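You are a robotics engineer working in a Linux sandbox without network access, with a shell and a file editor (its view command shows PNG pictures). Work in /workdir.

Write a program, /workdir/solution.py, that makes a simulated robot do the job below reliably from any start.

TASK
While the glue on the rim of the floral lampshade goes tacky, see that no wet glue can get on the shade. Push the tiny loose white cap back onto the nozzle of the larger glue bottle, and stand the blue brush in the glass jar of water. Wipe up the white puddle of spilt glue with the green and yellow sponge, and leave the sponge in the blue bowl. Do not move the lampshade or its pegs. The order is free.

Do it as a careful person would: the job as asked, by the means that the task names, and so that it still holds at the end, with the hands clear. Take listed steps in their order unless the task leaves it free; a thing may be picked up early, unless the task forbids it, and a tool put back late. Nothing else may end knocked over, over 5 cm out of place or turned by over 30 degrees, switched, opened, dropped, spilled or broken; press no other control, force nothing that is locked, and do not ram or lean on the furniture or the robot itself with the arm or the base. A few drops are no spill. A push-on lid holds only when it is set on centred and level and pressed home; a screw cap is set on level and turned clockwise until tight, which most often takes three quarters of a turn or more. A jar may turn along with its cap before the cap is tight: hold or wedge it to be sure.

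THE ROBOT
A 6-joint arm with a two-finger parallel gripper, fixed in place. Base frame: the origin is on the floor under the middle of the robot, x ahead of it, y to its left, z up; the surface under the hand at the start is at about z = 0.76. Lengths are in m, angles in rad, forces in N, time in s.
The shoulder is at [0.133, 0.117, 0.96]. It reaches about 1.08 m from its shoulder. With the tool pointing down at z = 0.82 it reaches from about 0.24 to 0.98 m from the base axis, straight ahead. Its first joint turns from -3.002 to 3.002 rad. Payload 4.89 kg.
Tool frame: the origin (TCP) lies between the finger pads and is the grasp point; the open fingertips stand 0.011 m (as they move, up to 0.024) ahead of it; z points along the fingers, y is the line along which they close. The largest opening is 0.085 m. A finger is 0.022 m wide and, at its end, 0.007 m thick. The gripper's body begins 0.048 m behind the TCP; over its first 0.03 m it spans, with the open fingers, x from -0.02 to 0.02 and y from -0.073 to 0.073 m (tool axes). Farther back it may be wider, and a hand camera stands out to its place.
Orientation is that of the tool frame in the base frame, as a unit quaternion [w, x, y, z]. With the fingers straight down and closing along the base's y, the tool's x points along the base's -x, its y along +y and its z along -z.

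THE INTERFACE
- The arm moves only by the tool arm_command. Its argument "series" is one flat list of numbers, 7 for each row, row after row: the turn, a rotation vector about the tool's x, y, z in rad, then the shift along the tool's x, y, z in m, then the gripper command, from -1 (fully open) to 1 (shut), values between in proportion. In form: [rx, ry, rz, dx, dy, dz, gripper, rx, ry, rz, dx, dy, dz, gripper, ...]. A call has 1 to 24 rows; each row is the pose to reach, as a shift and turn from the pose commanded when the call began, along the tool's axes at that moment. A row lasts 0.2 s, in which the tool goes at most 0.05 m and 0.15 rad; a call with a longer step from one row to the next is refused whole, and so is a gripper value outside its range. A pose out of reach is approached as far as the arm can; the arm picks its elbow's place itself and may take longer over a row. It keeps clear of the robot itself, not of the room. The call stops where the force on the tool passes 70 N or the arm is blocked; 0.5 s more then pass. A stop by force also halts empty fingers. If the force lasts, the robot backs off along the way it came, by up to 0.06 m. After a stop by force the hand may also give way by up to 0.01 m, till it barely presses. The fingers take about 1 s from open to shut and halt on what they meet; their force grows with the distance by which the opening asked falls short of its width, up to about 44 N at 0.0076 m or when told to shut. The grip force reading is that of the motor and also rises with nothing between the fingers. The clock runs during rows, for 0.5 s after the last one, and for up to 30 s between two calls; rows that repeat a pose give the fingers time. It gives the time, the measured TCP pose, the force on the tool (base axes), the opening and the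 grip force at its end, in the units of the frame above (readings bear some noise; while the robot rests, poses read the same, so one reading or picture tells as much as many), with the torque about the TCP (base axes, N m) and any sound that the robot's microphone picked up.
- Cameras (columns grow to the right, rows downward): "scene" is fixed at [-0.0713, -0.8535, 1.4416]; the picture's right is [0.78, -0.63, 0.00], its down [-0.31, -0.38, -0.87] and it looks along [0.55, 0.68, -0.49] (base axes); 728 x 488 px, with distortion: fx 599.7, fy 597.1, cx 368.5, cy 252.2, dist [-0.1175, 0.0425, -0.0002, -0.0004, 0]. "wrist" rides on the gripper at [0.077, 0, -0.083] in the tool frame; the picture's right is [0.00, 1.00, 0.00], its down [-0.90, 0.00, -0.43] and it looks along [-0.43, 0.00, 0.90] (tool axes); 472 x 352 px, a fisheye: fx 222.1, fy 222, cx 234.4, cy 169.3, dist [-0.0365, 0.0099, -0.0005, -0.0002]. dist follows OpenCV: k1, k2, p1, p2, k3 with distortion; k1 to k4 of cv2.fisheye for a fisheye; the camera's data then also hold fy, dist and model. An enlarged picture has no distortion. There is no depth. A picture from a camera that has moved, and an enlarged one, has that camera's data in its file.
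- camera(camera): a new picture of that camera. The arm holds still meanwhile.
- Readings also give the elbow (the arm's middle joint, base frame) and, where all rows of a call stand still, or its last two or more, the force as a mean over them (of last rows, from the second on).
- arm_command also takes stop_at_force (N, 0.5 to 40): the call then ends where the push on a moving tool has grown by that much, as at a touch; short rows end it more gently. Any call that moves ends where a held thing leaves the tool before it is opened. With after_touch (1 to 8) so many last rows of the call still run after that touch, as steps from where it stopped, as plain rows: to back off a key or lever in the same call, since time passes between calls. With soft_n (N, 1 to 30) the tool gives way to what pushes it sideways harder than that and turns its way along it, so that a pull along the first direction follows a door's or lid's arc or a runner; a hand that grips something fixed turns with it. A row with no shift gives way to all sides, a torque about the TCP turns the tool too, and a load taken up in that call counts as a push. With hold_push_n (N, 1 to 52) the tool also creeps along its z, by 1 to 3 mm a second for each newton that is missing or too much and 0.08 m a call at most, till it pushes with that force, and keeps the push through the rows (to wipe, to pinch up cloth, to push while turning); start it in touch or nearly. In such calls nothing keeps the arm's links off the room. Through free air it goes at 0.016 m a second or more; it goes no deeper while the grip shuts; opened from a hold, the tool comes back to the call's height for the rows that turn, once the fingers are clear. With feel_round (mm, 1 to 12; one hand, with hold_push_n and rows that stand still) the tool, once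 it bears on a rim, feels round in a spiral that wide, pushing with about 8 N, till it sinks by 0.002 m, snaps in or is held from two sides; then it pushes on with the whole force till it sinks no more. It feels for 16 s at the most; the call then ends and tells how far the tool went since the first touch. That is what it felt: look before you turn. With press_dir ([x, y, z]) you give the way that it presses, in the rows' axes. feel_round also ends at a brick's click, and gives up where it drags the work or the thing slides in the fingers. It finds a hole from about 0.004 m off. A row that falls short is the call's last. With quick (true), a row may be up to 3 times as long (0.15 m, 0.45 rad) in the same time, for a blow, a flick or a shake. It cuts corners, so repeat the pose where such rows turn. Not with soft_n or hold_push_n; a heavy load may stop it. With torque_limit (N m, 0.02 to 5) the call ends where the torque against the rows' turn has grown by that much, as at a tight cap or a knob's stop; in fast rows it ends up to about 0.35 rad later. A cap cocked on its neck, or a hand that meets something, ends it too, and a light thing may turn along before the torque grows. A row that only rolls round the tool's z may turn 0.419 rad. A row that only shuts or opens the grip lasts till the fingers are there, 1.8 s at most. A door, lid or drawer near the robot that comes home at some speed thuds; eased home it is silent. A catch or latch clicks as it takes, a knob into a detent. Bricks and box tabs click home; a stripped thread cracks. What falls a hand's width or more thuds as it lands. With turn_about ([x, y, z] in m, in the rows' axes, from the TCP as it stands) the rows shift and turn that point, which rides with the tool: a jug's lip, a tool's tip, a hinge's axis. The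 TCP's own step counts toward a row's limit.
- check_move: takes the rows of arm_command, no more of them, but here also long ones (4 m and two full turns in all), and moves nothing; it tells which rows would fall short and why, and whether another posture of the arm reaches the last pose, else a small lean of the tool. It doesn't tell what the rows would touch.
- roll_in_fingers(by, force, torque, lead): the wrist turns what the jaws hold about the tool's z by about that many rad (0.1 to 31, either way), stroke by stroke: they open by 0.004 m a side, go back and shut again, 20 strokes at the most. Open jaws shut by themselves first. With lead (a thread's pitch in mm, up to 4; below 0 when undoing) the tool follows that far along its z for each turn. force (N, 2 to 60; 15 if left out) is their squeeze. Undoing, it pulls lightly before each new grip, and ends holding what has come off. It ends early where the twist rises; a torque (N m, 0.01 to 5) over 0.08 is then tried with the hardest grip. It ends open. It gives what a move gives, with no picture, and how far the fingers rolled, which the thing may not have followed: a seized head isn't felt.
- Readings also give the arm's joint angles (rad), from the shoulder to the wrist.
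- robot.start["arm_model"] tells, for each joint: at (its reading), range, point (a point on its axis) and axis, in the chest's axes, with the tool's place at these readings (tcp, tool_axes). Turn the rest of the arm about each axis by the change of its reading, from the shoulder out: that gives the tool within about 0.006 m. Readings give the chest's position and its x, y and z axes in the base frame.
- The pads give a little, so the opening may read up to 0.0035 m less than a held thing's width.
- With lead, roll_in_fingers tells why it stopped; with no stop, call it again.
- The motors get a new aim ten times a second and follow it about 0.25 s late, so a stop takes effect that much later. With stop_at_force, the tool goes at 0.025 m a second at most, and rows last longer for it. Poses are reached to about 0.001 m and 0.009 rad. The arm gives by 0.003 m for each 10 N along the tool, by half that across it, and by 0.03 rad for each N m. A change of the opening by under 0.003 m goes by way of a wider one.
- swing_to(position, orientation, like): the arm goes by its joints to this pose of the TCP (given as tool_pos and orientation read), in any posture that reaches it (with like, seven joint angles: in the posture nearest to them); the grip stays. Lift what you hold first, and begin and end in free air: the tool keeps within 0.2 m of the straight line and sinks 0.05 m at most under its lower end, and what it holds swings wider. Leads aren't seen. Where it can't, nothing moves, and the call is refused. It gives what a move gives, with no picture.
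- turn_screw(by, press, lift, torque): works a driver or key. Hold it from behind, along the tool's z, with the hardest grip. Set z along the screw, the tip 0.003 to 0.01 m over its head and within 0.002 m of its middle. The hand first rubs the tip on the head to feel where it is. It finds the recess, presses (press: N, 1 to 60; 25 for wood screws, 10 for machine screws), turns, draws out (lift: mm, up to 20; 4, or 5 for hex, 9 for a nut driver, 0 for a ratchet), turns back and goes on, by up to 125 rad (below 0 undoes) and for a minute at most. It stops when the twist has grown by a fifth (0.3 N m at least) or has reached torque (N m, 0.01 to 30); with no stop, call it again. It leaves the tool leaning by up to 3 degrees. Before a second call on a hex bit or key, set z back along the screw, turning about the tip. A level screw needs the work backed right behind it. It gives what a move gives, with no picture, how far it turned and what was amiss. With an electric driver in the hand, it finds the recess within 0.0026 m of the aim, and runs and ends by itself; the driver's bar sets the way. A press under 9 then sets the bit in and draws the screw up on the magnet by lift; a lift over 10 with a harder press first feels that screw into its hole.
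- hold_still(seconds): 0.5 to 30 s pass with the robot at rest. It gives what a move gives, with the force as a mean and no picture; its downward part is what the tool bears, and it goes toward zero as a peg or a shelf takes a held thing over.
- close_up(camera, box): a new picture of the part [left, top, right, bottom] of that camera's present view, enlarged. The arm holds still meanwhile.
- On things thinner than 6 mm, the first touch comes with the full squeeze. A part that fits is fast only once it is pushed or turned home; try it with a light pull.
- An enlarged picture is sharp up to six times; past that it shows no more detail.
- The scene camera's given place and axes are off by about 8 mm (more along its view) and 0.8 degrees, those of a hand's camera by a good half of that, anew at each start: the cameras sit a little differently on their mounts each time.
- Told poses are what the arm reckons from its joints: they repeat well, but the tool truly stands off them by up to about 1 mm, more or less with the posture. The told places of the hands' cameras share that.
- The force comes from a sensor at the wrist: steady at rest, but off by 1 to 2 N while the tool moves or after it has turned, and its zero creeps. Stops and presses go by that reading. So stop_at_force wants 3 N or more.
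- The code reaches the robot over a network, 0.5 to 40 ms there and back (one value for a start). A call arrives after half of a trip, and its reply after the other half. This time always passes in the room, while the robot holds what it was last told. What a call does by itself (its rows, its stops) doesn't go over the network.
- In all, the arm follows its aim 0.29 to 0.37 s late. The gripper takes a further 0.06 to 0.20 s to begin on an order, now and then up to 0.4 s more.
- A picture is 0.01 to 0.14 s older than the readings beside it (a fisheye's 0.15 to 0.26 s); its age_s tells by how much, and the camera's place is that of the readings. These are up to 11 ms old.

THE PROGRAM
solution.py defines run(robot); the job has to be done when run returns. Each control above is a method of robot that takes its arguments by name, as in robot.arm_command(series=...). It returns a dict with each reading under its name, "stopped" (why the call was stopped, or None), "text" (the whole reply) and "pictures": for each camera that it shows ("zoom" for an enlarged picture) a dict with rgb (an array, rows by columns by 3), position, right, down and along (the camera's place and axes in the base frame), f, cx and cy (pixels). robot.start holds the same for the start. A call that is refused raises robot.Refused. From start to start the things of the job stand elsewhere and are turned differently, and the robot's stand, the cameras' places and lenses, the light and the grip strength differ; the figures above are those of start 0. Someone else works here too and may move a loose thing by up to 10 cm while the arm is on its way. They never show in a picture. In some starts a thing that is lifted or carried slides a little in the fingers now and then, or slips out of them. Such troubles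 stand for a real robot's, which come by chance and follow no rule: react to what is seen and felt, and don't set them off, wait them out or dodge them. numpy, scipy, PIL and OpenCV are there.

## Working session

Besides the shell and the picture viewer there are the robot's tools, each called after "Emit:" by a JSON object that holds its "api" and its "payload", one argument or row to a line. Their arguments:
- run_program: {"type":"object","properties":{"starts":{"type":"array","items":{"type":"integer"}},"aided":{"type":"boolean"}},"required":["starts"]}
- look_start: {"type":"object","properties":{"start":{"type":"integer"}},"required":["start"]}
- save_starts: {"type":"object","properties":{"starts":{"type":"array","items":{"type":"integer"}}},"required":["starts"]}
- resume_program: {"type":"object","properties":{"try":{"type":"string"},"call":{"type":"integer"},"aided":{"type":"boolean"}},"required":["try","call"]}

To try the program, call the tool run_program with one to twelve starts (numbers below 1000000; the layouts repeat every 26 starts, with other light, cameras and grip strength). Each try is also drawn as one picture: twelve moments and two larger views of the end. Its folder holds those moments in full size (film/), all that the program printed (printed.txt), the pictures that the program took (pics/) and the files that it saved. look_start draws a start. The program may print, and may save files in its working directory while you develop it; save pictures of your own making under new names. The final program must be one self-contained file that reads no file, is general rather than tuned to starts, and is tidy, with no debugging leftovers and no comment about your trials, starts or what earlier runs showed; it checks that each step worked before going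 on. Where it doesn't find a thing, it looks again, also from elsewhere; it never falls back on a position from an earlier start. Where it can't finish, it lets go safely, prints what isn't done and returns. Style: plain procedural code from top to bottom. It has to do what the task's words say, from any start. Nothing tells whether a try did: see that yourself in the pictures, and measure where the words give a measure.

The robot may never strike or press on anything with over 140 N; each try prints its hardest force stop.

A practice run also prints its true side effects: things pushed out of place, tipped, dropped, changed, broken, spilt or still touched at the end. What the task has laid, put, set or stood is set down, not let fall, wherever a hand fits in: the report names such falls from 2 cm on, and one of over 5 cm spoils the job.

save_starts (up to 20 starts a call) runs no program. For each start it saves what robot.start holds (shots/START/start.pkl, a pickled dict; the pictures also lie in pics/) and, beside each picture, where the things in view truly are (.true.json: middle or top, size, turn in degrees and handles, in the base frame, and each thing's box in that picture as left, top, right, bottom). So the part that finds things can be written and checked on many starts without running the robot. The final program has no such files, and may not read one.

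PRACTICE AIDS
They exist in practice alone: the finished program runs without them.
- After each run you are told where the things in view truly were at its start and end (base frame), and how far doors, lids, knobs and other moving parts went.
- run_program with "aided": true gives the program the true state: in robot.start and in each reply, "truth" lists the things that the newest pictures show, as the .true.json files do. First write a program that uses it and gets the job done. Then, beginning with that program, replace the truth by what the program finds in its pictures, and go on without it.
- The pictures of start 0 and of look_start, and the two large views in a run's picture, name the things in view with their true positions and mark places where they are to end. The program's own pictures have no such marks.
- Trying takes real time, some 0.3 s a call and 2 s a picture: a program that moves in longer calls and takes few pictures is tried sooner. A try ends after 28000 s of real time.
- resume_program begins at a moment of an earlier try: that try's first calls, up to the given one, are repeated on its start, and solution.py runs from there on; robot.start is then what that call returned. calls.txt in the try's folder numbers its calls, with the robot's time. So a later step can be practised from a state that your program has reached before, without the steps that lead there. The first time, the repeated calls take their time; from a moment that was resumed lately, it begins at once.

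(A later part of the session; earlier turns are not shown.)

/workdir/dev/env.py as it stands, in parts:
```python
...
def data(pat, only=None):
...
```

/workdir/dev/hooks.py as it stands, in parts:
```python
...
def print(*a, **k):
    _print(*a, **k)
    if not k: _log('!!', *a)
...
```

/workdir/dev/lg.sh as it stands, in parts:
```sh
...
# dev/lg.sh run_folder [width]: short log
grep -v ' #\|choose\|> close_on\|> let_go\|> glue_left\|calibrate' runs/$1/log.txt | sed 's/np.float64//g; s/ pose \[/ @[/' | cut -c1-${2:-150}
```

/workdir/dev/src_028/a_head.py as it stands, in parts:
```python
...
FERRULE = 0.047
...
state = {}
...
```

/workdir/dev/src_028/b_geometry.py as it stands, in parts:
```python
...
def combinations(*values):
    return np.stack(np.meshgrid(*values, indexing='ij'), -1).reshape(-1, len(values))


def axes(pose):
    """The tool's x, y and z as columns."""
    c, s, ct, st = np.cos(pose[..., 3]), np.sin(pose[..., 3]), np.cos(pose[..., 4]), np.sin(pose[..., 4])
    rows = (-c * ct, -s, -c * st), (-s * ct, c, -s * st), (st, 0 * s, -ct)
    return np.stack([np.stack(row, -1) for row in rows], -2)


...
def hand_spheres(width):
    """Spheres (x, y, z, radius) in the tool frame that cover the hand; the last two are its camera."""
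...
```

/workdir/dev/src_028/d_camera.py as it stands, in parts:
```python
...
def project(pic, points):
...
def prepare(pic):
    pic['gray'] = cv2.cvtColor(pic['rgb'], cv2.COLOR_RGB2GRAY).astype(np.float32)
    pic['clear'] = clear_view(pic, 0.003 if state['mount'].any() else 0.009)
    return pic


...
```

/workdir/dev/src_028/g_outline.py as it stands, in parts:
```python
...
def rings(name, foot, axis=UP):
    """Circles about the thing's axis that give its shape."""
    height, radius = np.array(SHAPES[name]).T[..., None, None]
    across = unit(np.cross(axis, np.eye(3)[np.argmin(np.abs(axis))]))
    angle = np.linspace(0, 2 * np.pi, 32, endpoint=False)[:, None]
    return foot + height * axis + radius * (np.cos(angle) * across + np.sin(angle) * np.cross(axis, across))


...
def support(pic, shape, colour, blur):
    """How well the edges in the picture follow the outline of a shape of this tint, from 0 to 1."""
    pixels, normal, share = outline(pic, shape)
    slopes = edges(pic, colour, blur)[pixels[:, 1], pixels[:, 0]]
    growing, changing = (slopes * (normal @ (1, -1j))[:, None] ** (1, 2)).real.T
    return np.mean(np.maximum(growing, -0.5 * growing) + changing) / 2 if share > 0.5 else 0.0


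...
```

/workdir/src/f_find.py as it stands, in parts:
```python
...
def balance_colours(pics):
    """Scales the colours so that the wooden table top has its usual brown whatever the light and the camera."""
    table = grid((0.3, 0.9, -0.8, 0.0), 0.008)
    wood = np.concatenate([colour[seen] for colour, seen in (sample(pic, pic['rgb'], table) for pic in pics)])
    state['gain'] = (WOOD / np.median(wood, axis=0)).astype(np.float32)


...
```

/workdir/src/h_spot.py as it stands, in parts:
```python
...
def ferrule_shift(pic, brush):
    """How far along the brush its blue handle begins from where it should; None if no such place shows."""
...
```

```bash
cd /workdir; for r in 029_start209 029_start212; do echo == $r; grep -B4 -A2 "Setback" runs/$r/log.txt | sed 's/np.float64//g; s/ q \[.*//' | cut -c1-190; done
```

```text
== 029_start209
 119.9 > rub
 119.9 > choose 0.05
 119.9 < choose [0.596, -0.607, 0.791, -1.571, 0.0] gap  cpu 0.0
 119.9   #101 rows 4 [0.5966, -0.607, 0.8404] F [0.0, 0.3, -1.2] w 0.0555 gf 1.7  
 122.9 !! Setback: a move ended early: the pose is out of reach
 122.9 > recover
 124.4   #104 rows 1 [0.5966, -0.6068, 0.8405] F [-0.2, 0.3, -1.5] w 0.0466 gf 4.6  
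--
 324.8   #225 rows 3 [0.2966, -0.1854, 0.8453] F [-0.3, -0.1, -1.6] w 0.0078 gf 33.0  
 326.1 > choose 0.11
 326.1 < choose [0.734, -0.262, 0.901, -1.833, -0.875] gap  cpu 0.1
 326.1   #227 rows 23 [0.5172, -0.2457, 1.0402] F [0.0, 3.2, -0.4] w 0.0 gf 27.1 stopped in row 15: the held thing left the tool; the commanded pose is now the measured one thud
 330.7 !! Setback: a move ended early: the thing has left the fingers
 330.7 > recover
 332.2 > let_go
--
 389.2   #281 rows 2 [0.4402, -0.2823, 0.8456] F [-0.1, 0.5, -1.3] w 0.0078 gf 33.0  
 390.3 > choose 0.11
 390.3 < choose [0.708, -0.282, 0.901, 0.0, -0.872] gap  cpu 0.1
 390.3   #283 rows 24 [0.4883, -0.3007, 1.0121] F [-0.5, 0.2, -0.8] w 0.0 gf 26.6 stopped in row 7: the held thing left the tool; the commanded pose is now the measured one 
 393.4 !! Setback: a move ended early: the thing has left the fingers
 393.4 > recover
 394.9 > let_go
== 029_start212
 263.3 > confirm brush 0.012
 264.4 refine brush 1 True [0.71]  pose [0.49, -0.21, 0.79, -1.32, 0.17] cpu 0.3
 264.4   #201 rows 1 [0.495, -0.2091, 0.7857] F [0.0, -0.4, 1.3] w 0.0076 gf 36.6  
 266.3   #202 rows 2 [0.4951, -0.2087, 0.8457] F [0.0, 0.1, -0.8] w 0.0 gf 20.4  
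 268.4 !! Setback: a move ended early: the thing has left the fingers
 268.4 > recover
 269.9 > let_go
--
 338.8 > choose 0.11
 338.8 < choose [0.553, -0.321, 0.889, -2.618, -1.396] gap  cpu 0.1
 338.8   #273 rows 24 [0.55, -0.3272, 1.0283] F [1.0, 0.5, -2.0] w 0.0076 gf 37.1  
 345.2   #274 rows 8 [0.5519, -0.3213, 0.9986] F [0.5, 1.8, -4.0] w 0.0076 gf 36.6  
 348.5 !! Setback: the brush has slid in the fingers
 348.5 > recover
 350.1   #278 rows 1 [0.5519, -0.3209, 0.9988] F [0.7, 1.6, -3.4] w 0.0076 gf 36.5  
```

```bash
cd /workdir; grep -A22 "has slid" runs/029_start212/log.txt | sed 's/np.float64//g; s/ q \[.*//' | cut -c1-150; cat > dev/t35.py <<'E'
exec(open('/workdir/dev/env.py').read())
ims=[]
for s,D in data(sys.argv[1]):
    balance_colours(D['pics']); out=[]
    for p in D['photos']:
        h=p['held']
        if h and h['name']=='brush':
            p=prepare(dict(p)); R=axes(p['pose']); b={'at':p['pose'][:3]+R@h['at'],'axis':R@h['axis']}
            if abs(b['axis'][2])<0.97: continue
            f=ferrule_shift(p,b); out.append(f and round(f*1000))
            if s==212:
                im=cv2.resize(p['rgb'],None,fx=2,fy=2)
                for d in (0,FERRULE,0.1): cv2.circle(im,tuple((project(p,b['at']+d*b['axis'])*2+0.5).astype(int)),3,(255,0,0),1)
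                ims.append(im[:,310:630])
    print(s,out)
if ims: cv2.imwrite('dev/m.png',np.hstack(ims)[...,::-1])
E
python3 dev/t35.py 'runs/029_start*'
```

```text
 348.5 !! Setback: the brush has slid in the fingers
 348.5 > recover
 350.1   #278 rows 1 [0.5519, -0.3209, 0.9988] F [0.7, 1.6, -3.4] w 0.0076 gf 36.5  
 351.0 > stand_brush
 351.0 > choose 0.11
 351.0 < choose [0.525, -0.349, 0.889, 1.047, -1.396] gap  cpu 0.2
 351.0   #280 rows 24 [0.5492, -0.3301, 1.0285] F [-0.5, 0.1, -0.9] w 0.0076 gf 36.7  
 356.9   #281 rows 24 [0.5329, -0.3425, 1.0289] F [-2.7, 0.0, -0.6] w 0.0076 gf 37.6  
 362.4   #282 rows 5 [0.524, -0.3488, 0.9983] F [-2.2, -0.5, 0.0] w 0.0076 gf 36.6  
 365.1 refine jar 1 False [0.37]  pose [0.52, -0.35, 1.0, 1.05, -1.4] cpu 0.3
 365.1 > measure jar
 365.1 > choose 0
 365.1 < choose [0.527, -0.345, 0.991, 1.047, -0.35] gap  cpu 0.1
 365.1   #287 rows 11 [0.5261, -0.345, 0.9919] F [-3.0, 0.6, 0.8] w 0.0076 gf 36.6  
 369.6 > choose 0
 369.6 < choose [0.524, -0.32, 0.991, -0.785, -0.35] gap  cpu 0.0
 369.6   #292 rows 15 [0.5225, -0.3194, 0.991] F [-0.4, 0.4, -1.6] w 0.0076 gf 36.3  
 374.5 refine jar 2 True [0.75 0.69]  pose [0.52, -0.32, 0.99, -0.79, -0.35] cpu 0.6
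 374.5 > choose 0.11
 374.5 < choose [0.524, -0.349, 0.889, 1.047, -1.396] gap  cpu 0.1
 374.5   #297 rows 24 [0.5395, -0.3365, 1.0288] F [-3.2, 0.6, 0.0] w 0.0076 gf 36.8  
 380.9   #298 rows 8 [0.5227, -0.349, 0.9986] F [-2.2, -0.5, 0.1] w 0.0076 gf 37.0  
 384.2   #301 rows 18 [0.5229, -0.3489, 0.9086] F [0.4, 0.3, -0.8] w 0.0076 gf 36.5  
209 [5, 5, 28]
212 [32, 32, np.float64(0.0), 1, None]
213 [-2, -1, 27]
214 [1, 1, 29]
218 [-1, -1, 28]
230 [np.float64(0.0), np.float64(0.0), 27]
232 [-1, -1, 32]
233 [-1, -1, 29]
```

View /workdir/dev/m.png

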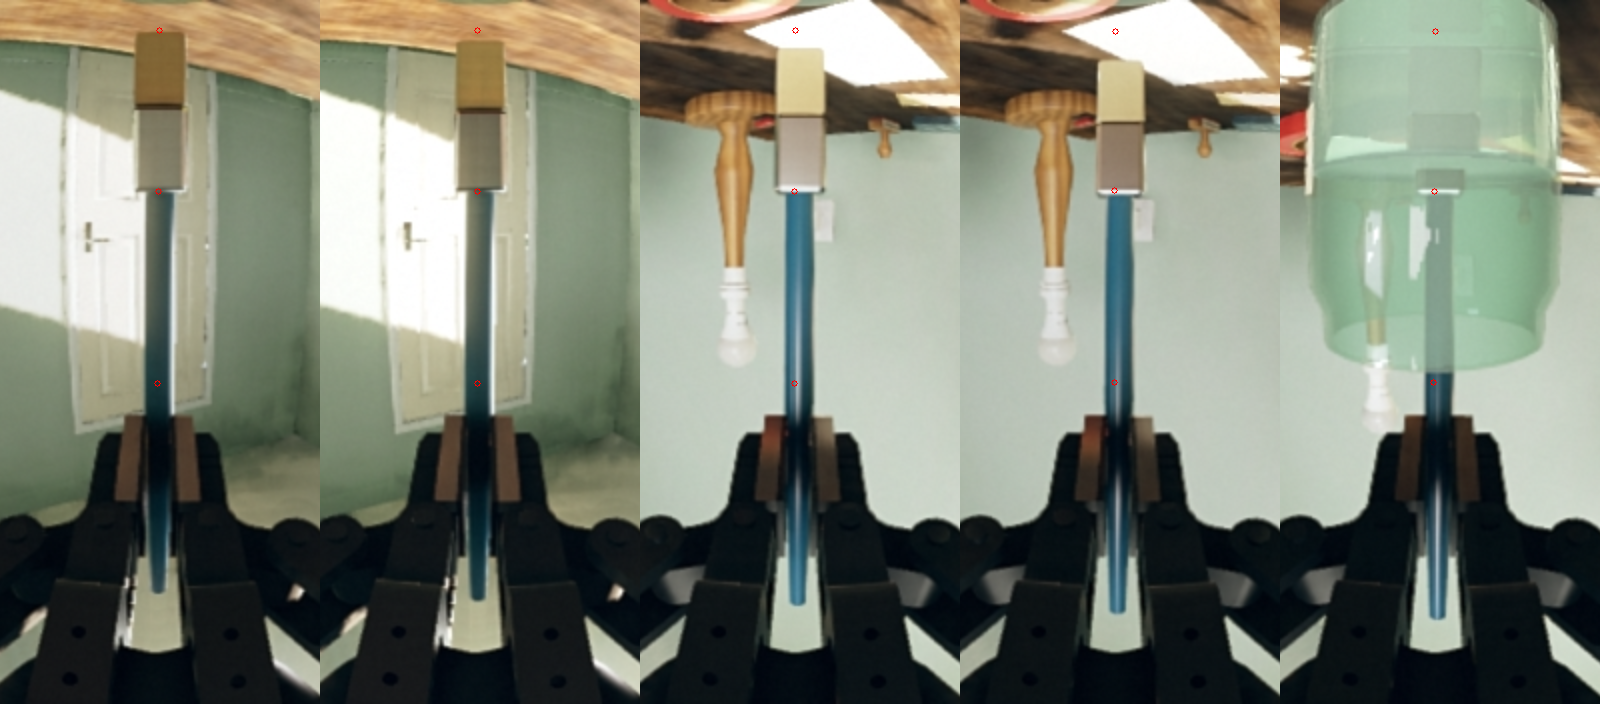

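```bash
cd /workdir; cat >> src/h_spot.py <<'E'
def correct_hold(pic):
    """The brush may slide or swing between the pads; the outline of its head tells how it sits now."""
    held, frame = state['held'], axes(pic['pose'])
    pic = prepare(dict(pic, hand=hand_spheres(0.01)[:-2]))
    reach = ((0, 0, 0.02) - held['at']) @ held['axis']
    ways = []
    for slide, swing in combinations(np.arange(-0.03, 0.031, 0.0015), np.arange(-0.36, 0.37, 0.02)):
        axis = Rotation.from_rotvec((0, swing, 0)).apply(held['axis'])
        at = held['at'] + reach * held['axis'] - (reach + slide) * axis
        head = rings('brush', pic['pose'][:3] + frame @ at, frame @ axis)[:3]
        ways.append({'at': at, 'axis': axis, 'fit': support(pic, head, 'pale', 1.5) - abs(slide) - 0.1 * abs(swing)})
    return max(ways, key=lambda way: way['fit'])


E
cat > dev/t36.py <<'E'
exec(open('/workdir/dev/env.py').read())
for pat in sys.argv[1:]:
  for s,D in data(pat):
    balance_colours(D['pics']); out=[]
    for p in D['photos']:
        h=p['held']
        if h and h['name']=='brush':
            p=prepare(dict(p)); R=axes(p['pose']); b={'at':p['pose'][:3]+R@h['at'],'axis':R@h['axis']}
            if b['at'][2]<0.85 or b['axis'][2]<0.97: continue
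            state['held']=dict(h); t0=time.time(); w=correct_hold(p); t=p['truth'].get('glue brush')
            sw=np.degrees(np.cross(h['axis'],w['axis'])[1])
            e=t and [np.round(1000*(R.T@(np.array(t['centre'])-p['pose'][:3])-x['at']-0.0925*x['axis']))[[0,2]].tolist() for x in (h,w)]
            out.append('%.2f sw%+.0f sl%+.0f %s|'%(w['fit'],sw,1000*(w['at']-h['at'])@h['axis'],e or ''))
    print(pat[5:8],s,*out[:4],'%.1fs'%(time.time()-t0) if out else '')
E
export OMP_NUM_THREADS=1; (python3 dev/t36.py 'runs/029_start*' 'runs/028_start*' > /tmp/a.txt &  python3 dev/t36.py 'runs/019_start*' 'runs/020_start*' > /tmp/b.txt; wait); cat /tmp/a.txt /tmp/b.txt | sed 's/\.0\b//g; s/, /,/g'
```

```text
029 209 0.53 sw-7 sl+4 | 0.54 sw+6 sl+26 | 1.1s
029 212 0.38 sw-6 sl-2 | 0.39 sw-6 sl+1 | 0.37 sw-11 sl-2 | 0.32 sw-16 sl-3 | 1.0s
029 213 0.55 sw-20 sl+25 | 0.57 sw-20 sl+28 | 1.0s
029 214 0.51 sw-10 sl+14 | 0.52 sw-9 sl+16 | 1.0s
029 218 0.41 sw-20 sl+29 | 0.41 sw-20 sl+28 | 1.0s
029 230 0.44 sw-20 sl+29 | 0.45 sw-20 sl+29 | 1.0s
029 232 0.60 sw+0 sl-3 | 0.66 sw+5 sl-1 | 1.2s
029 233 0.47 sw-1 sl-6 | 0.49 sw-3 sl-9 | 1.0s
028 11 -0.00 sw+0 sl-0 [[5,1],[5,1]]| -0.00 sw+0 sl-0 [[4,1],[4,1]]| -0.00 sw+0 sl-0 [[5,1],[5,1]]| -0.00 sw+0 sl-0 [[5,1],[5,1]]| 1.2s
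028 12 
028 14 0.43 sw-20 sl+14 [[-2,-2],[13,-20]]| 0.47 sw-20 sl+20 [[-3,1],[17,-13]]| 1.5s
028 23 0.39 sw-17 sl+20 [[-4,4],[18,2]]| 0.39 sw-20 sl+6 [[-4,4],[12,-16]]| 1.1s
028 24 0.45 sw-20 sl+23 [[-3,-4],[14,2]]| 0.46 sw-20 sl+23 [[-3,-4],[14,3]]| 1.4s
019 3 0.58 sw-1 sl-3 [[-1,2],[-4,1]]| 1.0s
019 9 0.35 sw+0 sl+4 [[-2,-0],[2,2]]| 1.1s
019 11 0.54 sw+2 sl-24 [[-2,-1],[-21,-15]]| 0.9s
019 12 0.44 sw-15 sl+4 [[-1,-1],[5,-6]]| 1.0s
019 13 0.35 sw+0 sl+4 [[-2,-1],[2,2]]| 1.1s
019 14 0.39 sw-8 sl-11 [[-0,0],[-8,-10]]| 1.1s
019 15 0.49 sw-20 sl+28 [[-2,-1],[17,10]]| 1.0s
019 24 0.52 sw-2 sl-3 [[-1,-0],[-4,-2]]| 1.1s
020 16 0.63 sw-20 sl+26 [[-1,-1],[17,9]]| 0.63 sw-20 sl+26 [[-1,-1],[17,9]]| 1.0s
020 17 0.30 sw-18 sl+30 [[-4,0],[20,11]]| 0.32 sw-17 sl+32 [[-3,1],[22,14]]| 1.1s
020 18 0.22 sw-18 sl+3 [[-8,9],[-6,-1]]| 0.48 sw-20 sl+2 [[-9,10],[-8,-3]]| 0.49 sw-18 sl+5 [[-9,9],[-5,0]]| 0.31 sw-18 sl+3 [[-8,9],[-6,-2]]| 1.1s
020 19 0.29 sw-20 sl+25 [[-1,-1],[16,8]]| 0.35 sw+1 sl+5 [[-0,-1],[3,2]]| 0.38 sw+0 sl+4 [[-1,-1],[3,2]]| 1.1s
020 20 0.66 sw-2 sl+5 [[-3,-2],[1,0]]| 0.67 sw+0 sl+6 [[-3,-2],[1,2]]| 1.5s
020 21 0.31 sw-20 sl+25 [[-2,-1],[16,7]]| 0.33 sw-20 sl+23 [[-1,-1],[16,6]]| 1.1s
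```

```bash
cd /workdir && ls && wc -l src/* && cat dev/build.sh && cat src/a_head* src/b_geometry* src/c_motion*
```

```text
__pycache__
dev
pics
runs
shots
solution.py
src
start0
   63 src/a_head.py
  106 src/b_geometry.py
   72 src/c_motion.py
  121 src/d_camera.py
   40 src/e_depth.py
   72 src/f_find.py
   58 src/g_outline.py
  168 src/h_spot.py
  111 src/i_plan.py
  102 src/j_look.py
  417 src/k_jobs.py
 1330 total
#!/bin/bash
# dev/build.sh [final]
cd /workdir
cat src/*.py > solution.py
[ "$1" = final ] || cat dev/hooks.py >> solution.py
python3 -m py_compile solution.py && wc -l solution.py
"""Clears wet glue away from a lampshade: wipes up the puddle, caps the bottle and stands the brush in water.

A pose is (x, y, z, yaw, tilt): the fingers point down at tilt 0, and a positive tilt raises the hand camera.
A thing is known by its foot ('at') and its axis; the brush's foot is the tip of its bristles.
"""
from contextlib import suppress

import cv2
import numpy as np
from scipy import ndimage
from scipy.optimize import least_squares, minimize
from scipy.spatial import cKDTree
from scipy.spatial.transform import Rotation

TABLE = 0.76
WALL = 0.31
MIDDLE = (0.55, -0.33)
AREA = (0.12, 1.12, -1.05, 0.25)
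WOOD = np.array([130, 102, 68])
UP = np.array([0.0, 0.0, 1.0])
WIDE = 0.085
EYE = np.array([0.077, 0.0, -0.083])
YAWS = np.radians(np.arange(-270, 181, 15))

# The hand's stops on its round over the table: x, y, yaw, tilt.
ROUND = [(0.60, -0.17, 0.0, 0.0), (0.56, -0.10, 0.4, -0.8), (0.40, -0.14, 0.0, 0.0), (0.38, -0.38, 0.0, 0.0),
         (0.36, -0.66, 0.0, 0.0), (0.55, -0.58, 0.0, 0.0), (0.62, -0.52, -0.4, -0.5), (0.68, -0.36, 0.0, -0.5),
         (0.76, -0.22, -0.5, -0.5), (0.77, -0.08, -1.0, -0.3), (0.68, -0.16, 0.7, -0.8), (0.69, -0.39, -0.4, 0.0),
         (0.56, -0.36, 1.2, 0.0), (0.50, -0.46, -1.9, 0.0)]

# Profiles of the round things: height above the foot, radius.
SHAPES = {'bowl': [(0, 0.045), (0.025, 0.060), (0.046, 0.068)],
          'jar': [(0, 0.029), (0.004, 0.0325), (0.0735, 0.033), (0.080, 0.030), (0.090, 0.030)],
          'bottle': [(0, 0.024), (0.0055, 0.0265), (0.124, 0.0265), (0.136, 0.014), (0.138, 0.0145), (0.1535, 0.0145),
                     (0.154, 0.007), (0.160, 0.007), (0.181, 0.002)],
          'cap': [(0, 0.0077), (0.014, 0.0072), (0.026, 0.0035), (0.029, 0.002)],
          'brush': [(0, 0.0065), (0.043, 0.0068), (0.0485, 0.004), (0.130, 0.004), (0.185, 0.0028)]}

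# Discs of colour by which round things are spotted: tint, height, radius, weight.
DISCS = {'bowl': [('blue', 0.044, 0.066, 0.4), ('pale', 0.044, 0.066, 0.6)],
         'jar': [('glass', 0.005, 0.032, 0.5), ('glass', 0.085, 0.032, 0.5)],
         'bottle': [('pale', 0.120, 0.025, 0.3), ('pale', 0.150, 0.014, 0.3), ('magenta', 0.060, 0.026, 0.2),
                    ('pale', 0.005, 0.026, 0.2)],
         'cap': [('pale', 0.008, 0.007, 0.5), ('pale', 0.014, 0.007, 0.5)]}

GOOD_FIT = {'bowl': 0.5, 'jar': 0.42, 'bottle': 0.38, 'cap': 0.48, 'brush': 0.55}
FERRULE = 0.047
RESTS = {'cap': 0.0075, 'brush': 0.004}
PINCHED_AT = {'cap': (0.008,), 'brush': (0.128, 0.115, 0.142, 0.165, 0.08)}
RAISED_BY = {'cap': 0.045, 'brush': 0.11}

state = {}
things = {}


class Setback(Exception):
    """A step did not work; the message says which."""


class NoRoom(Setback):
    """The hand cannot get to any of the poses that would do."""


# ---------------------------------------------------------------- the hand and the arm

def unit(v):
    return v / np.maximum(np.linalg.norm(v, axis=-1, keepdims=True), 1e-9)


def wrap(angle):
    return (angle + np.pi) % (2 * np.pi) - np.pi


def heading(yaw):
    return np.stack([np.cos(yaw), np.sin(yaw), 0 * yaw], -1)


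def combinations(*values):
    return np.stack(np.meshgrid(*values, indexing='ij'), -1).reshape(-1, len(values))


def axes(pose):
    """The tool's x, y and z as columns."""
    c, s, ct, st = np.cos(pose[..., 3]), np.sin(pose[..., 3]), np.cos(pose[..., 4]), np.sin(pose[..., 4])
    rows = (-c * ct, -s, -c * st), (-s * ct, c, -s * st), (st, 0 * s, -ct)
    return np.stack([np.stack(row, -1) for row in rows], -2)


def pose_for(place, offset, yaw, tilt):
    """The poses that bring the point `offset` of the tool to `place`."""
    yaw, tilt = np.broadcast_arrays(yaw, tilt)
    pose = np.stack([0 * yaw, 0 * yaw, 0 * yaw, yaw, tilt], -1).astype(float)
    pose[..., :3] = place - (axes(pose) @ np.asarray(offset, float)[..., None])[..., 0]
    return pose


def shifted(pose, by):
    pose = np.array(pose, float)
    pose[..., :3] += by
    return pose


def fingertip(width):
    """How far the fingertips stand ahead of the TCP at this opening."""
    return 0.024 - 0.057 * (1 - np.cos(np.arcsin((width / 2 - 0.006) / 0.057)))


def hand_spheres(width):
    """Spheres (x, y, z, radius) in the tool frame that cover the hand; the last two are its camera."""
    tip, y = fingertip(width), width / 2
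    side = [(x, y + 0.0035, tip - z, 0.0048) for x in (-0.007, 0, 0.007) for z in (0.0045, 0.013, 0.022, 0.031)]
    side += [(0, y + 0.010, tip - 0.044, 0.015), (0, y + 0.020, tip - 0.056, 0.015),
             (0, y / 2 + 0.038, tip / 2 - 0.062, 0.015), (0, 0.054 + y / 10, -0.072, 0.016),
             (0, y / 2 + 0.010, tip / 2 - 0.062, 0.019), (0, 0.030, -0.085, 0.022)]
    body = [(0, 0, -0.068, 0.021), (0, 0, -0.105, 0.034), (0, 0, -0.135, 0.040), (0, 0, -0.170, 0.041),
            (0, 0, -0.205, 0.042), (-0.043, 0, -0.088, 0.018), (-0.043, 0, -0.110, 0.018),
            (0.052, 0, -0.115, 0.015), (0.083, 0, -0.095, 0.022)]
    return np.array(side + [(a, -b, c, r) for a, b, c, r in side] + body)


def load_spheres():
    """Spheres in the tool frame that cover what the hand holds."""
    held = state['held']
    if not held:
        return np.zeros((0, 4))
    if held['name'] == 'sponge':
        return combinations(held['at'][0] + np.array([-0.03, -0.01, 0.01, 0.03]), (-0.015, 0.015), (0.016,), (0.018,))
    height, radius = np.array(SHAPES[held['name']]).T
    steps = np.arange(0.004, height[-1], 0.007)
    return np.c_[held['at'] + np.outer(steps, held['axis']), np.interp(steps, height, radius)]


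def measure_arm(start):
    """The lengths of the arm's links, from its model."""
    model = start['arm_model']
    real = [any(axis) for axis in model['axis']]
    point, side = np.array(model['point'])[real], np.array(model['axis'][1])
    flat = point - np.outer(point @ side, side)
    outward = np.array(model['axis'][-2])
    centre = point[4] + outward * ((point[5] - point[4]) @ outward)
    return {'base': point[0] + start['chest position'], 'upper': np.linalg.norm(flat[2] - flat[1]),
            'fore': np.linalg.norm(flat[3] - flat[2]), 'offset': (point[4] - point[0]) @ side,
            'wrist': np.linalg.norm(centre - point[4]), 'hand': np.linalg.norm(model['tcp'] - centre),
            'roll': model['range'][-1][1]}


def arm_spheres(poses):
    """Centres of spheres that cover the elbow, the forearm and the wrist, and whether each pose is within reach."""
    arm, frame = state['arm'], axes(poses)
    centre = poses[:, :3] - arm['hand'] * frame[..., 2] - arm['base']
    radius = np.maximum(np.hypot(centre[:, 0], centre[:, 1]), 0.15)
    swing = np.arctan2(centre[:, 1], centre[:, 0]) - np.arcsin(arm['offset'] / radius)
    ahead, side = heading(swing), heading(swing + np.pi / 2)
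    back = unit(np.cross(side, frame[..., 2]))
    joint = centre + arm['wrist'] * back
    wrist = joint - arm['offset'] * side
    span = np.linalg.norm(wrist, axis=1)
    bend = (span ** 2 + arm['upper'] ** 2 - arm['fore'] ** 2) / (2 * span * arm['upper'])
    rise = np.arctan2(wrist[:, 2], np.sum(wrist * ahead, 1)) + np.arccos(np.clip(bend, -1, 1))
    elbow = arm['upper'] * (np.cos(rise)[:, None] * ahead + np.sin(rise)[:, None] * UP)
    roll = np.arctan2(-np.sum(back * frame[..., 1], 1), np.sum(back * frame[..., 0], 1))
    roll = swing - poses[:, 3] + wrap(roll - swing + poses[:, 3])
    reached = ((span < arm['upper'] + arm['fore'] - 0.012) & (span > 0.14) & (radius > 0.18)
               & (np.abs(roll) < arm['roll'] - 0.08) & (np.abs(np.sum(side * frame[..., 2], 1)) < 0.85))
    spheres = [elbow + 0.145 * side, elbow, (wrist + joint) / 2, joint, centre]
    spheres += [elbow + (wrist - elbow) * k for k in (0.4, 0.55, 0.7, 0.85, 1)]
    return np.stack(spheres, 1) + arm['base'], reached


# ---------------------------------------------------------------- moving

def note(reply):
    state['reply'] = reply
    state['heard'] += str(reply.get('heard') or '')
    return reply


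def measured():
    """The pose that the arm reports, with its yaw counted on from the commanded one."""
    frame = Rotation.from_quat(np.roll(state['reply']['orientation'], -1)).as_matrix()
    yaw = state['pose'][3] + wrap(np.arctan2(-frame[0, 1], frame[1, 1]) - state['pose'][3])
    return np.r_[state['reply']['tool_pos'], yaw, np.arctan2(frame[2, 0], -frame[2, 2])], frame


def line(start, end, step=0.04, turn=0.13):
    change = end - start
    count = int(np.ceil(max(np.linalg.norm(change[:3]) / step, np.linalg.norm(change[3:]) / turn, 1)))
    return start + change * np.linspace(0, 1, count + 1)[1:, None]


def rows(poses):
    turns = Rotation.from_matrix(state['frame'].T @ axes(poses)).as_rotvec()
    for i in range(1, len(turns)):
        if np.linalg.norm(turns[i] - turns[i - 1]) > np.pi:
            turns[i] -= 2 * np.pi * unit(turns[i])
    shifts = (poses[:, :3] - state['pose'][:3]) @ state['frame']
    return np.c_[turns, shifts, np.full(len(poses), 1 - 2 * state['opening'] / WIDE)].ravel().tolist()


def slipped():
    """Whether the thing that the hand took has left its fingers."""
    held, reply = state['held'], state['reply']
    return bool(held) and (reply['grip_width'] < held['least'] or reply['gripper_force'] < 2)


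def follow(robot, poses, **options):
    """Runs through the poses, one to a row; returns why it stopped early, or None."""
    for first in range(0, len(poses), 24):
        part = poses[first:first + 24]
        reply = note(robot.arm_command(series=rows(part), **options))
        if reply['stopped'] or slipped() or np.linalg.norm(reply['tool_pos'] - part[-1, :3]) > 0.02:
            state['pose'] = part[np.argmin(np.linalg.norm(part[:, :3] - reply['tool_pos'], axis=1))]
            note(robot.hold_still(seconds=0.5))
            state['pose'], state['frame'] = measured()
            return 'the thing has left the fingers' if slipped() else reply['stopped'] or 'the pose is out of reach'
        state['pose'], state['frame'] = part[-1], axes(part[-1])
    return None


def move(robot, pose, step=0.04):
    stopped = follow(robot, line(state['pose'], pose, step))
    if stopped:
        raise Setback(f'a move ended early: {stopped}')


def touch(robot, pose, force, step=0.004):
    """Goes slowly towards the pose; tells whether it met something with this force on the way."""
    stopped = follow(robot, line(state['pose'], pose, step), stop_at_force=force)
    if stopped and 'force' not in stopped:
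        raise Setback(f'a move ended early: {stopped}')
    return bool(stopped)


def set_fingers(robot, opening):
    """Opens or shuts the fingers; gives the width at which they came to rest."""
    if opening != state['opening']:
        state['opening'] = opening
        follow(robot, state['pose'][None])
    return state['reply']['grip_width']
```

```bash
cd /workdir && cat src/d_camera* src/e_depth* src/f_find*
```

```text
# ---------------------------------------------------------------- the hand camera

def camera_pose(pic, mount=None):
    """The camera's true place and axes: the told ones, corrected by how it sits on its mount."""
    mount = state['mount'] if mount is None else mount
    told = np.column_stack([pic['right'], pic['down'], pic['along']])
    return pic['position'] + told @ mount[:3], told @ Rotation.from_rotvec(mount[3:]).as_matrix()


def project(pic, points):
    eye, frame = camera_pose(pic)
    x, y, z = np.moveaxis((np.asarray(points) - eye) @ frame, -1, 0)
    if pic.get('model') == 'fisheye':
        r = np.hypot(x, y) + 1e-12
        angle = np.arctan2(r, z)
        scale = angle * np.polyval([*pic['dist'][::-1], 1], angle * angle) / r
    else:
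        scale = 1 / np.maximum(z, 1e-6)
    return np.stack([pic['cx'] + pic['f'] * scale * x, pic['cy'] + pic.get('fy', pic['f']) * scale * y], -1) - 0.5


def rays(pic, pixels, mount=None):
    x, y = (pixels[..., 0] + 0.5 - pic['cx']) / pic['f'], (pixels[..., 1] + 0.5 - pic['cy']) / pic.get('fy', pic['f'])
    z = np.ones_like(x)
    if pic.get('model') == 'fisheye':
        angle = r = np.hypot(x, y) + 1e-12
        for _ in range(4):
            angle = r / np.polyval([*pic['dist'][::-1], 1], angle * angle)
        z = r / np.tan(angle)
    eye, frame = camera_pose(pic, mount)
    return eye, unit(np.stack([x, y, z], -1) @ frame.T)


def on_table(pic, pixels, mount=None):
    eye, ray = rays(pic, pixels, mount)
    return eye + ray * ((TABLE - eye[2]) / np.minimum(ray[..., 2:], -1e-3))


def clear_view(pic, slack):
    """The pixels that show the room rather than the hand or the lens's black rim."""
    height, width = pic['rgb'].shape[:2]
    eye, ray = rays(pic, np.stack(np.meshgrid(np.arange(1.5, width, 4), np.arange(1.5, height, 4)), -1))
    clear = ray @ pic['along'] > np.cos(1.0)
    for *centre, radius in pic['hand']:
        towards = pic['pose'][:3] + axes(pic['pose']) @ centre - eye
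        clear &= ray @ unit(towards) < np.cos(np.arcsin((radius + slack) / np.linalg.norm(towards)))
    return cv2.resize(clear.astype(np.uint8), (width, height), interpolation=cv2.INTER_NEAREST)


def prepare(pic):
    pic['gray'] = cv2.cvtColor(pic['rgb'], cv2.COLOR_RGB2GRAY).astype(np.float32)
    pic['clear'] = clear_view(pic, 0.003 if state['mount'].any() else 0.009)
    return pic


def photo(robot):
    note(robot.hold_still(seconds=0.5))
    pic = robot.camera(camera='wrist')['pictures']['wrist']
    hand = np.vstack([hand_spheres(state['reply']['grip_width'])[:-2], load_spheres()])
    return prepare(dict(pic, pose=measured()[0], hand=hand))


def enlarge(robot, pic, points, margin):
    """A close-up of the part of the picture that shows these points."""
    pixels = project(pic, np.reshape(points, (-1, 3)))
    size = np.array(pic['rgb'].shape[1::-1])
    border = margin * pic['f'] / np.linalg.norm(np.reshape(points, (-1, 3)).mean(0) - pic['position'])
    half = np.clip(np.ptp(pixels, axis=0).max() / 2 + border, 30, 130)
    middle = np.clip((pixels.min(0) + pixels.max(0)) / 2, half + 1, size - half - 1)
    zoom = robot.close_up(camera='wrist', box=np.r_[middle - half, middle + half].tolist())['pictures']['zoom']
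    return prepare(dict(zoom, pose=pic['pose'], hand=pic['hand']))


def grid(area, cell, z=TABLE):
    x, y = np.meshgrid(np.arange(*area[:2], cell), np.arange(*area[2:], cell), indexing='ij')
    return np.stack([x, y, np.full_like(x, z)], -1)


def around(point, reach):
    return point[0] - reach, point[0] + reach, point[1] - reach, point[1] + reach


def sample(pic, image, points):
    """What the image shows at a 2-D array of points in space, and which of them are in clear view."""
    pixels = project(pic, points).astype(np.float32)
    return cv2.remap(image, pixels, None, cv2.INTER_LINEAR), cv2.remap(pic['clear'], pixels, None, cv2.INTER_NEAREST) > 0


def calibrate(pics):
    """Finds how the camera sits on the hand by making its pictures of the table top agree."""
    cell = 0.002
    table = grid(AREA, cell)
    for levels in (3, 1, 0):
        tops = []
        for pic in pics:
            top, seen = sample(pic, pic['gray'], table)
            seen &= np.linalg.norm(table[..., :2] - pic['position'][:2], axis=-1) < 1.1 * (pic['position'][2] - TABLE)
            grain = cv2.GaussianBlur(top, (0, 0), 0.8) - cv2.GaussianBlur(top, (0, 0), 5)
            grain /= np.sqrt(cv2.GaussianBlur(grain * grain, (0, 0), 5) + 2)
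            tops.append((np.clip(128 + 50 * grain, 0, 255).astype(np.uint8),
                         cv2.erode(seen.astype(np.uint8), np.ones((21, 21), np.uint8))))
        pairs = []
        for i, j in zip(*np.triu_indices(len(pics), 1)):
            shared = tops[i][1] & tops[j][1]
            if shared.sum() < 12000 or np.linalg.norm(pics[i]['position'] - pics[j]['position']) > 0.3:
                continue
            here = cv2.goodFeaturesToTrack(tops[i][0], 100, 0.05, 12, mask=shared, blockSize=15)
            there, found, error = cv2.calcOpticalFlowPyrLK(tops[i][0], tops[j][0], here, None, maxLevel=levels)
            good = (found[:, 0] > 0) & (error[:, 0] < 28) & (np.linalg.norm(here - there, axis=-1)[:, 0] < 3 + 6 * levels)
            ends = [table[0, 0] + cell * np.c_[v[good, 0, ::-1], np.zeros(good.sum())] for v in (here, there)]
            pairs.append((pics[i], project(pics[i], ends[0]), pics[j], project(pics[j], ends[1])))

        def gaps(mount):
            apart = [(on_table(a, u, mount) - on_table(b, v, mount))[:, :2].ravel() for a, u, b, v in pairs]
            return np.concatenate(apart + [0.02 * mount])

        state['mount'] = least_squares(gaps, state['mount'], loss='cauchy', f_scale=0.0005 * (1 + levels),
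                                       x_scale=0.005).x
    return np.median(np.abs(gaps(state['mount'])))


# ---------------------------------------------------------------- what stands in the way

def depth_map(one, other):
    """Matches two pictures taken side by side; gives the first camera, its axes, its rays and their lengths."""
    left, right = sorted((one, other), key=lambda pic: pic['position'] @ one['right'])
    eye, second = camera_pose(left)[0], camera_pose(right)[0]
    across = unit(second - eye)
    ahead = unit(left['along'] - across * (left['along'] @ across))
    frame = np.column_stack([across, np.cross(ahead, across), ahead])
    most = 96
    sideways, downward = np.meshgrid(np.arange(-220 - most, 220) / 220, np.arange(-190, 190) / 220)
    ray = np.stack([np.sin(sideways), np.cos(sideways) * np.sin(downward), np.cos(sideways) * np.cos(downward)], -1) @ frame.T
    (a, seen_a), (b, seen_b) = sample(left, left['rgb'], eye + ray), sample(right, right['rgb'], second + ray)
    matcher = cv2.StereoSGBM_create(0, most, 5, P1=600, P2=3000, disp12MaxDiff=1, uniquenessRatio=12,
                                    speckleWindowSize=80, speckleRange=2, mode=cv2.STEREO_SGBM_MODE_HH)
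    shift = matcher.compute(a * seen_a[..., None], b * seen_b[..., None]) / 16
    row, column = np.indices(shift.shape)
    seen_a, seen_b = (ndimage.binary_erosion(seen, iterations=3) for seen in (seen_a, seen_b))
    good = (shift > 2) & seen_a & seen_b[row, np.clip(column - shift, 0, column.max()).astype(int)]
    length = np.linalg.norm(second - eye) * np.cos(sideways - shift / 220) / np.sin(np.maximum(shift, 1) / 220)
    return eye, frame, ray[:, most:], np.where(good, length, np.nan)[:, most:]


def raised_points(pics):
    """Points well above the table that several picture pairs agree on and that the others do not see through."""
    maps = [depth_map(a, b) for a, b in zip(pics[::2], pics[1::2])]
    points = np.concatenate([(eye + ray * length[..., None])[length < 0.6] for eye, _, ray, length in maps])
    points = points[np.all((points > (AREA[0], AREA[2], TABLE + 0.035)) & (points < (AREA[1], AREA[3], 1.3)), axis=1)]
    points = np.unique(np.round(points / 0.004), axis=0) * 0.004
    votes, doubts = np.zeros(len(points)), np.zeros(len(points))
    for eye, frame, _, length in maps:
        x, y, z = ((points - eye) @ frame).T
        far = np.sqrt(x * x + y * y + z * z)
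        at = 190 + 220 * np.arctan2(y, z), 220 + 220 * np.arcsin(x / far)
        gap = (ndimage.map_coordinates(length, at, order=0, cval=np.nan) - far) / (0.003 + 0.045 * far ** 2)
        votes += np.abs(gap) < 1
        doubts += gap > 2
    return points[(votes >= 2) & (votes > 2 * doubts)]


# ---------------------------------------------------------------- finding things by their colour

def balance_colours(pics):
    """Scales the colours so that the wooden table top has its usual brown whatever the light and the camera."""
    table = grid((0.3, 0.9, -0.8, 0.0), 0.008)
    wood = np.concatenate([colour[seen] for colour, seen in (sample(pic, pic['rgb'], table) for pic in pics)])
    state['gain'] = (WOOD / np.median(wood, axis=0)).astype(np.float32)


def tint(pic, name):
    """How strongly each pixel shows a tint: about 0 on wood in sun or shade, and 1 on a thing of that tint."""
    if name not in pic:
        r, g, b = np.moveaxis(cv2.GaussianBlur(pic['rgb'], (0, 0), 0.6) * state['gain'], -1, 0)
        pale, green, unclipped = b - 0.55 * r, g - np.maximum(r, b), pic['rgb'].min(axis=2) < 215
        pic.update(pale=(pale - 5) / 45, white=np.minimum(pale / 45, np.minimum(r, b) / 70 - 1.2) - 0.5,
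                   green=(green - 2) / (0.1 * g + 5), magenta=unclipped * (np.minimum(r, b) - g) / 20,
                   blue=unclipped * np.minimum(b - r + 5, 2 * (b - g) + 20) / 25,
                   gaudy=np.abs(g - 0.55 * r - 0.45 * b) / 50, aqua=(g - r) / 25,
                   glass=unclipped * np.min([(g - r + 8) / 15, (38 - green) / 10, (g - 40) / 25], axis=0))
        pic['handle'] = np.minimum(cv2.morphologyEx(pic['aqua'], cv2.MORPH_TOPHAT, np.ones((11, 11))), 2 * pic['aqua'])
    return pic[name]


def top_view(pics, name, cells, share=0.5, least=1):
    """A map of a tint on a level grid: the value that all but this share of the pictures reach, where `least` see it."""
    layers = []
    for pic in pics:
        value, seen = sample(pic, tint(pic, name), cells)
        offset = pic['position'] - cells
        steep = np.linalg.norm(offset[..., :2], axis=-1) < np.maximum(1.3 * offset[..., 2], 0.2)
        layers.append(np.where(seen & steep, np.clip(value, 0, 1), np.nan))
    layers, count = np.sort(layers, axis=0), np.isfinite(layers).sum(0)
    rank = (np.maximum(count - 1, 0) * share).astype(int)
    return np.where(count >= least, np.take_along_axis(layers, rank[None], 0)[0], np.float32(0))


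def round_candidates(pics, name, area):
    """Places where the thing's discs of colour stand out against their surroundings, the likeliest first.

    In a close search for the cap, whatever is known to be something else does not count.
    """
    cell, score = 0.002 if name == 'cap' else 0.004, []
    for colour, height, radius, weight in DISCS[name]:
        cells = grid(area, cell, TABLE + height)
        reach = int((radius + 0.016) / cell)
        far = cell * np.hypot(*np.mgrid[-reach:reach + 1, -reach:reach + 1])
        disc, ring = far < radius, (far > radius + 0.004) & (far < radius + 0.016)
        view = top_view(pics, colour, cells, 0.35)
        if name == 'cap' and area != AREA:
            view[busy_places().query(cells[..., :2], distance_upper_bound=0.01)[0] < 0.004] = 0
        beside = cv2.filter2D(view, -1, ring / ring.sum())
        if name == 'cap':
            beside = (beside + cv2.dilate(view, ring.astype(np.uint8))) / 2
        score.append(weight * (cv2.filter2D(view, -1, disc / disc.sum()) - beside))
    score = np.sum(score, axis=0)
    peaks = np.argwhere((score == ndimage.maximum_filter(score, 9)) & (score > 0.15))
    return sorted(((score[i, j], np.r_[cells[i, j, :2], TABLE]) for i, j in peaks), key=lambda peak: -peak[0])


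def patches(pics, colour, height, area, cell=0.002):
    """The connected patches of a tint at this height: their points, middle, long direction, length and width."""
    cells = grid(area, cell, TABLE + height)
    labels, _ = ndimage.label(top_view(pics, colour, cells) > 0.5, np.ones((3, 3)))
    for label, box in enumerate(ndimage.find_objects(labels), 1):
        points = cells[box][labels[box] == label]
        if len(points) >= 4:
            middle, sides, angle = cv2.minAreaRect(points[:, :2].astype(np.float32))
            yield {'points': points, 'area': len(points) * cell ** 2, 'at': np.r_[middle, TABLE],
                   'yaw': np.radians(angle + 90 * (sides[0] < sides[1])),
                   'length': max(sides) + cell, 'width': min(sides) + cell}
```

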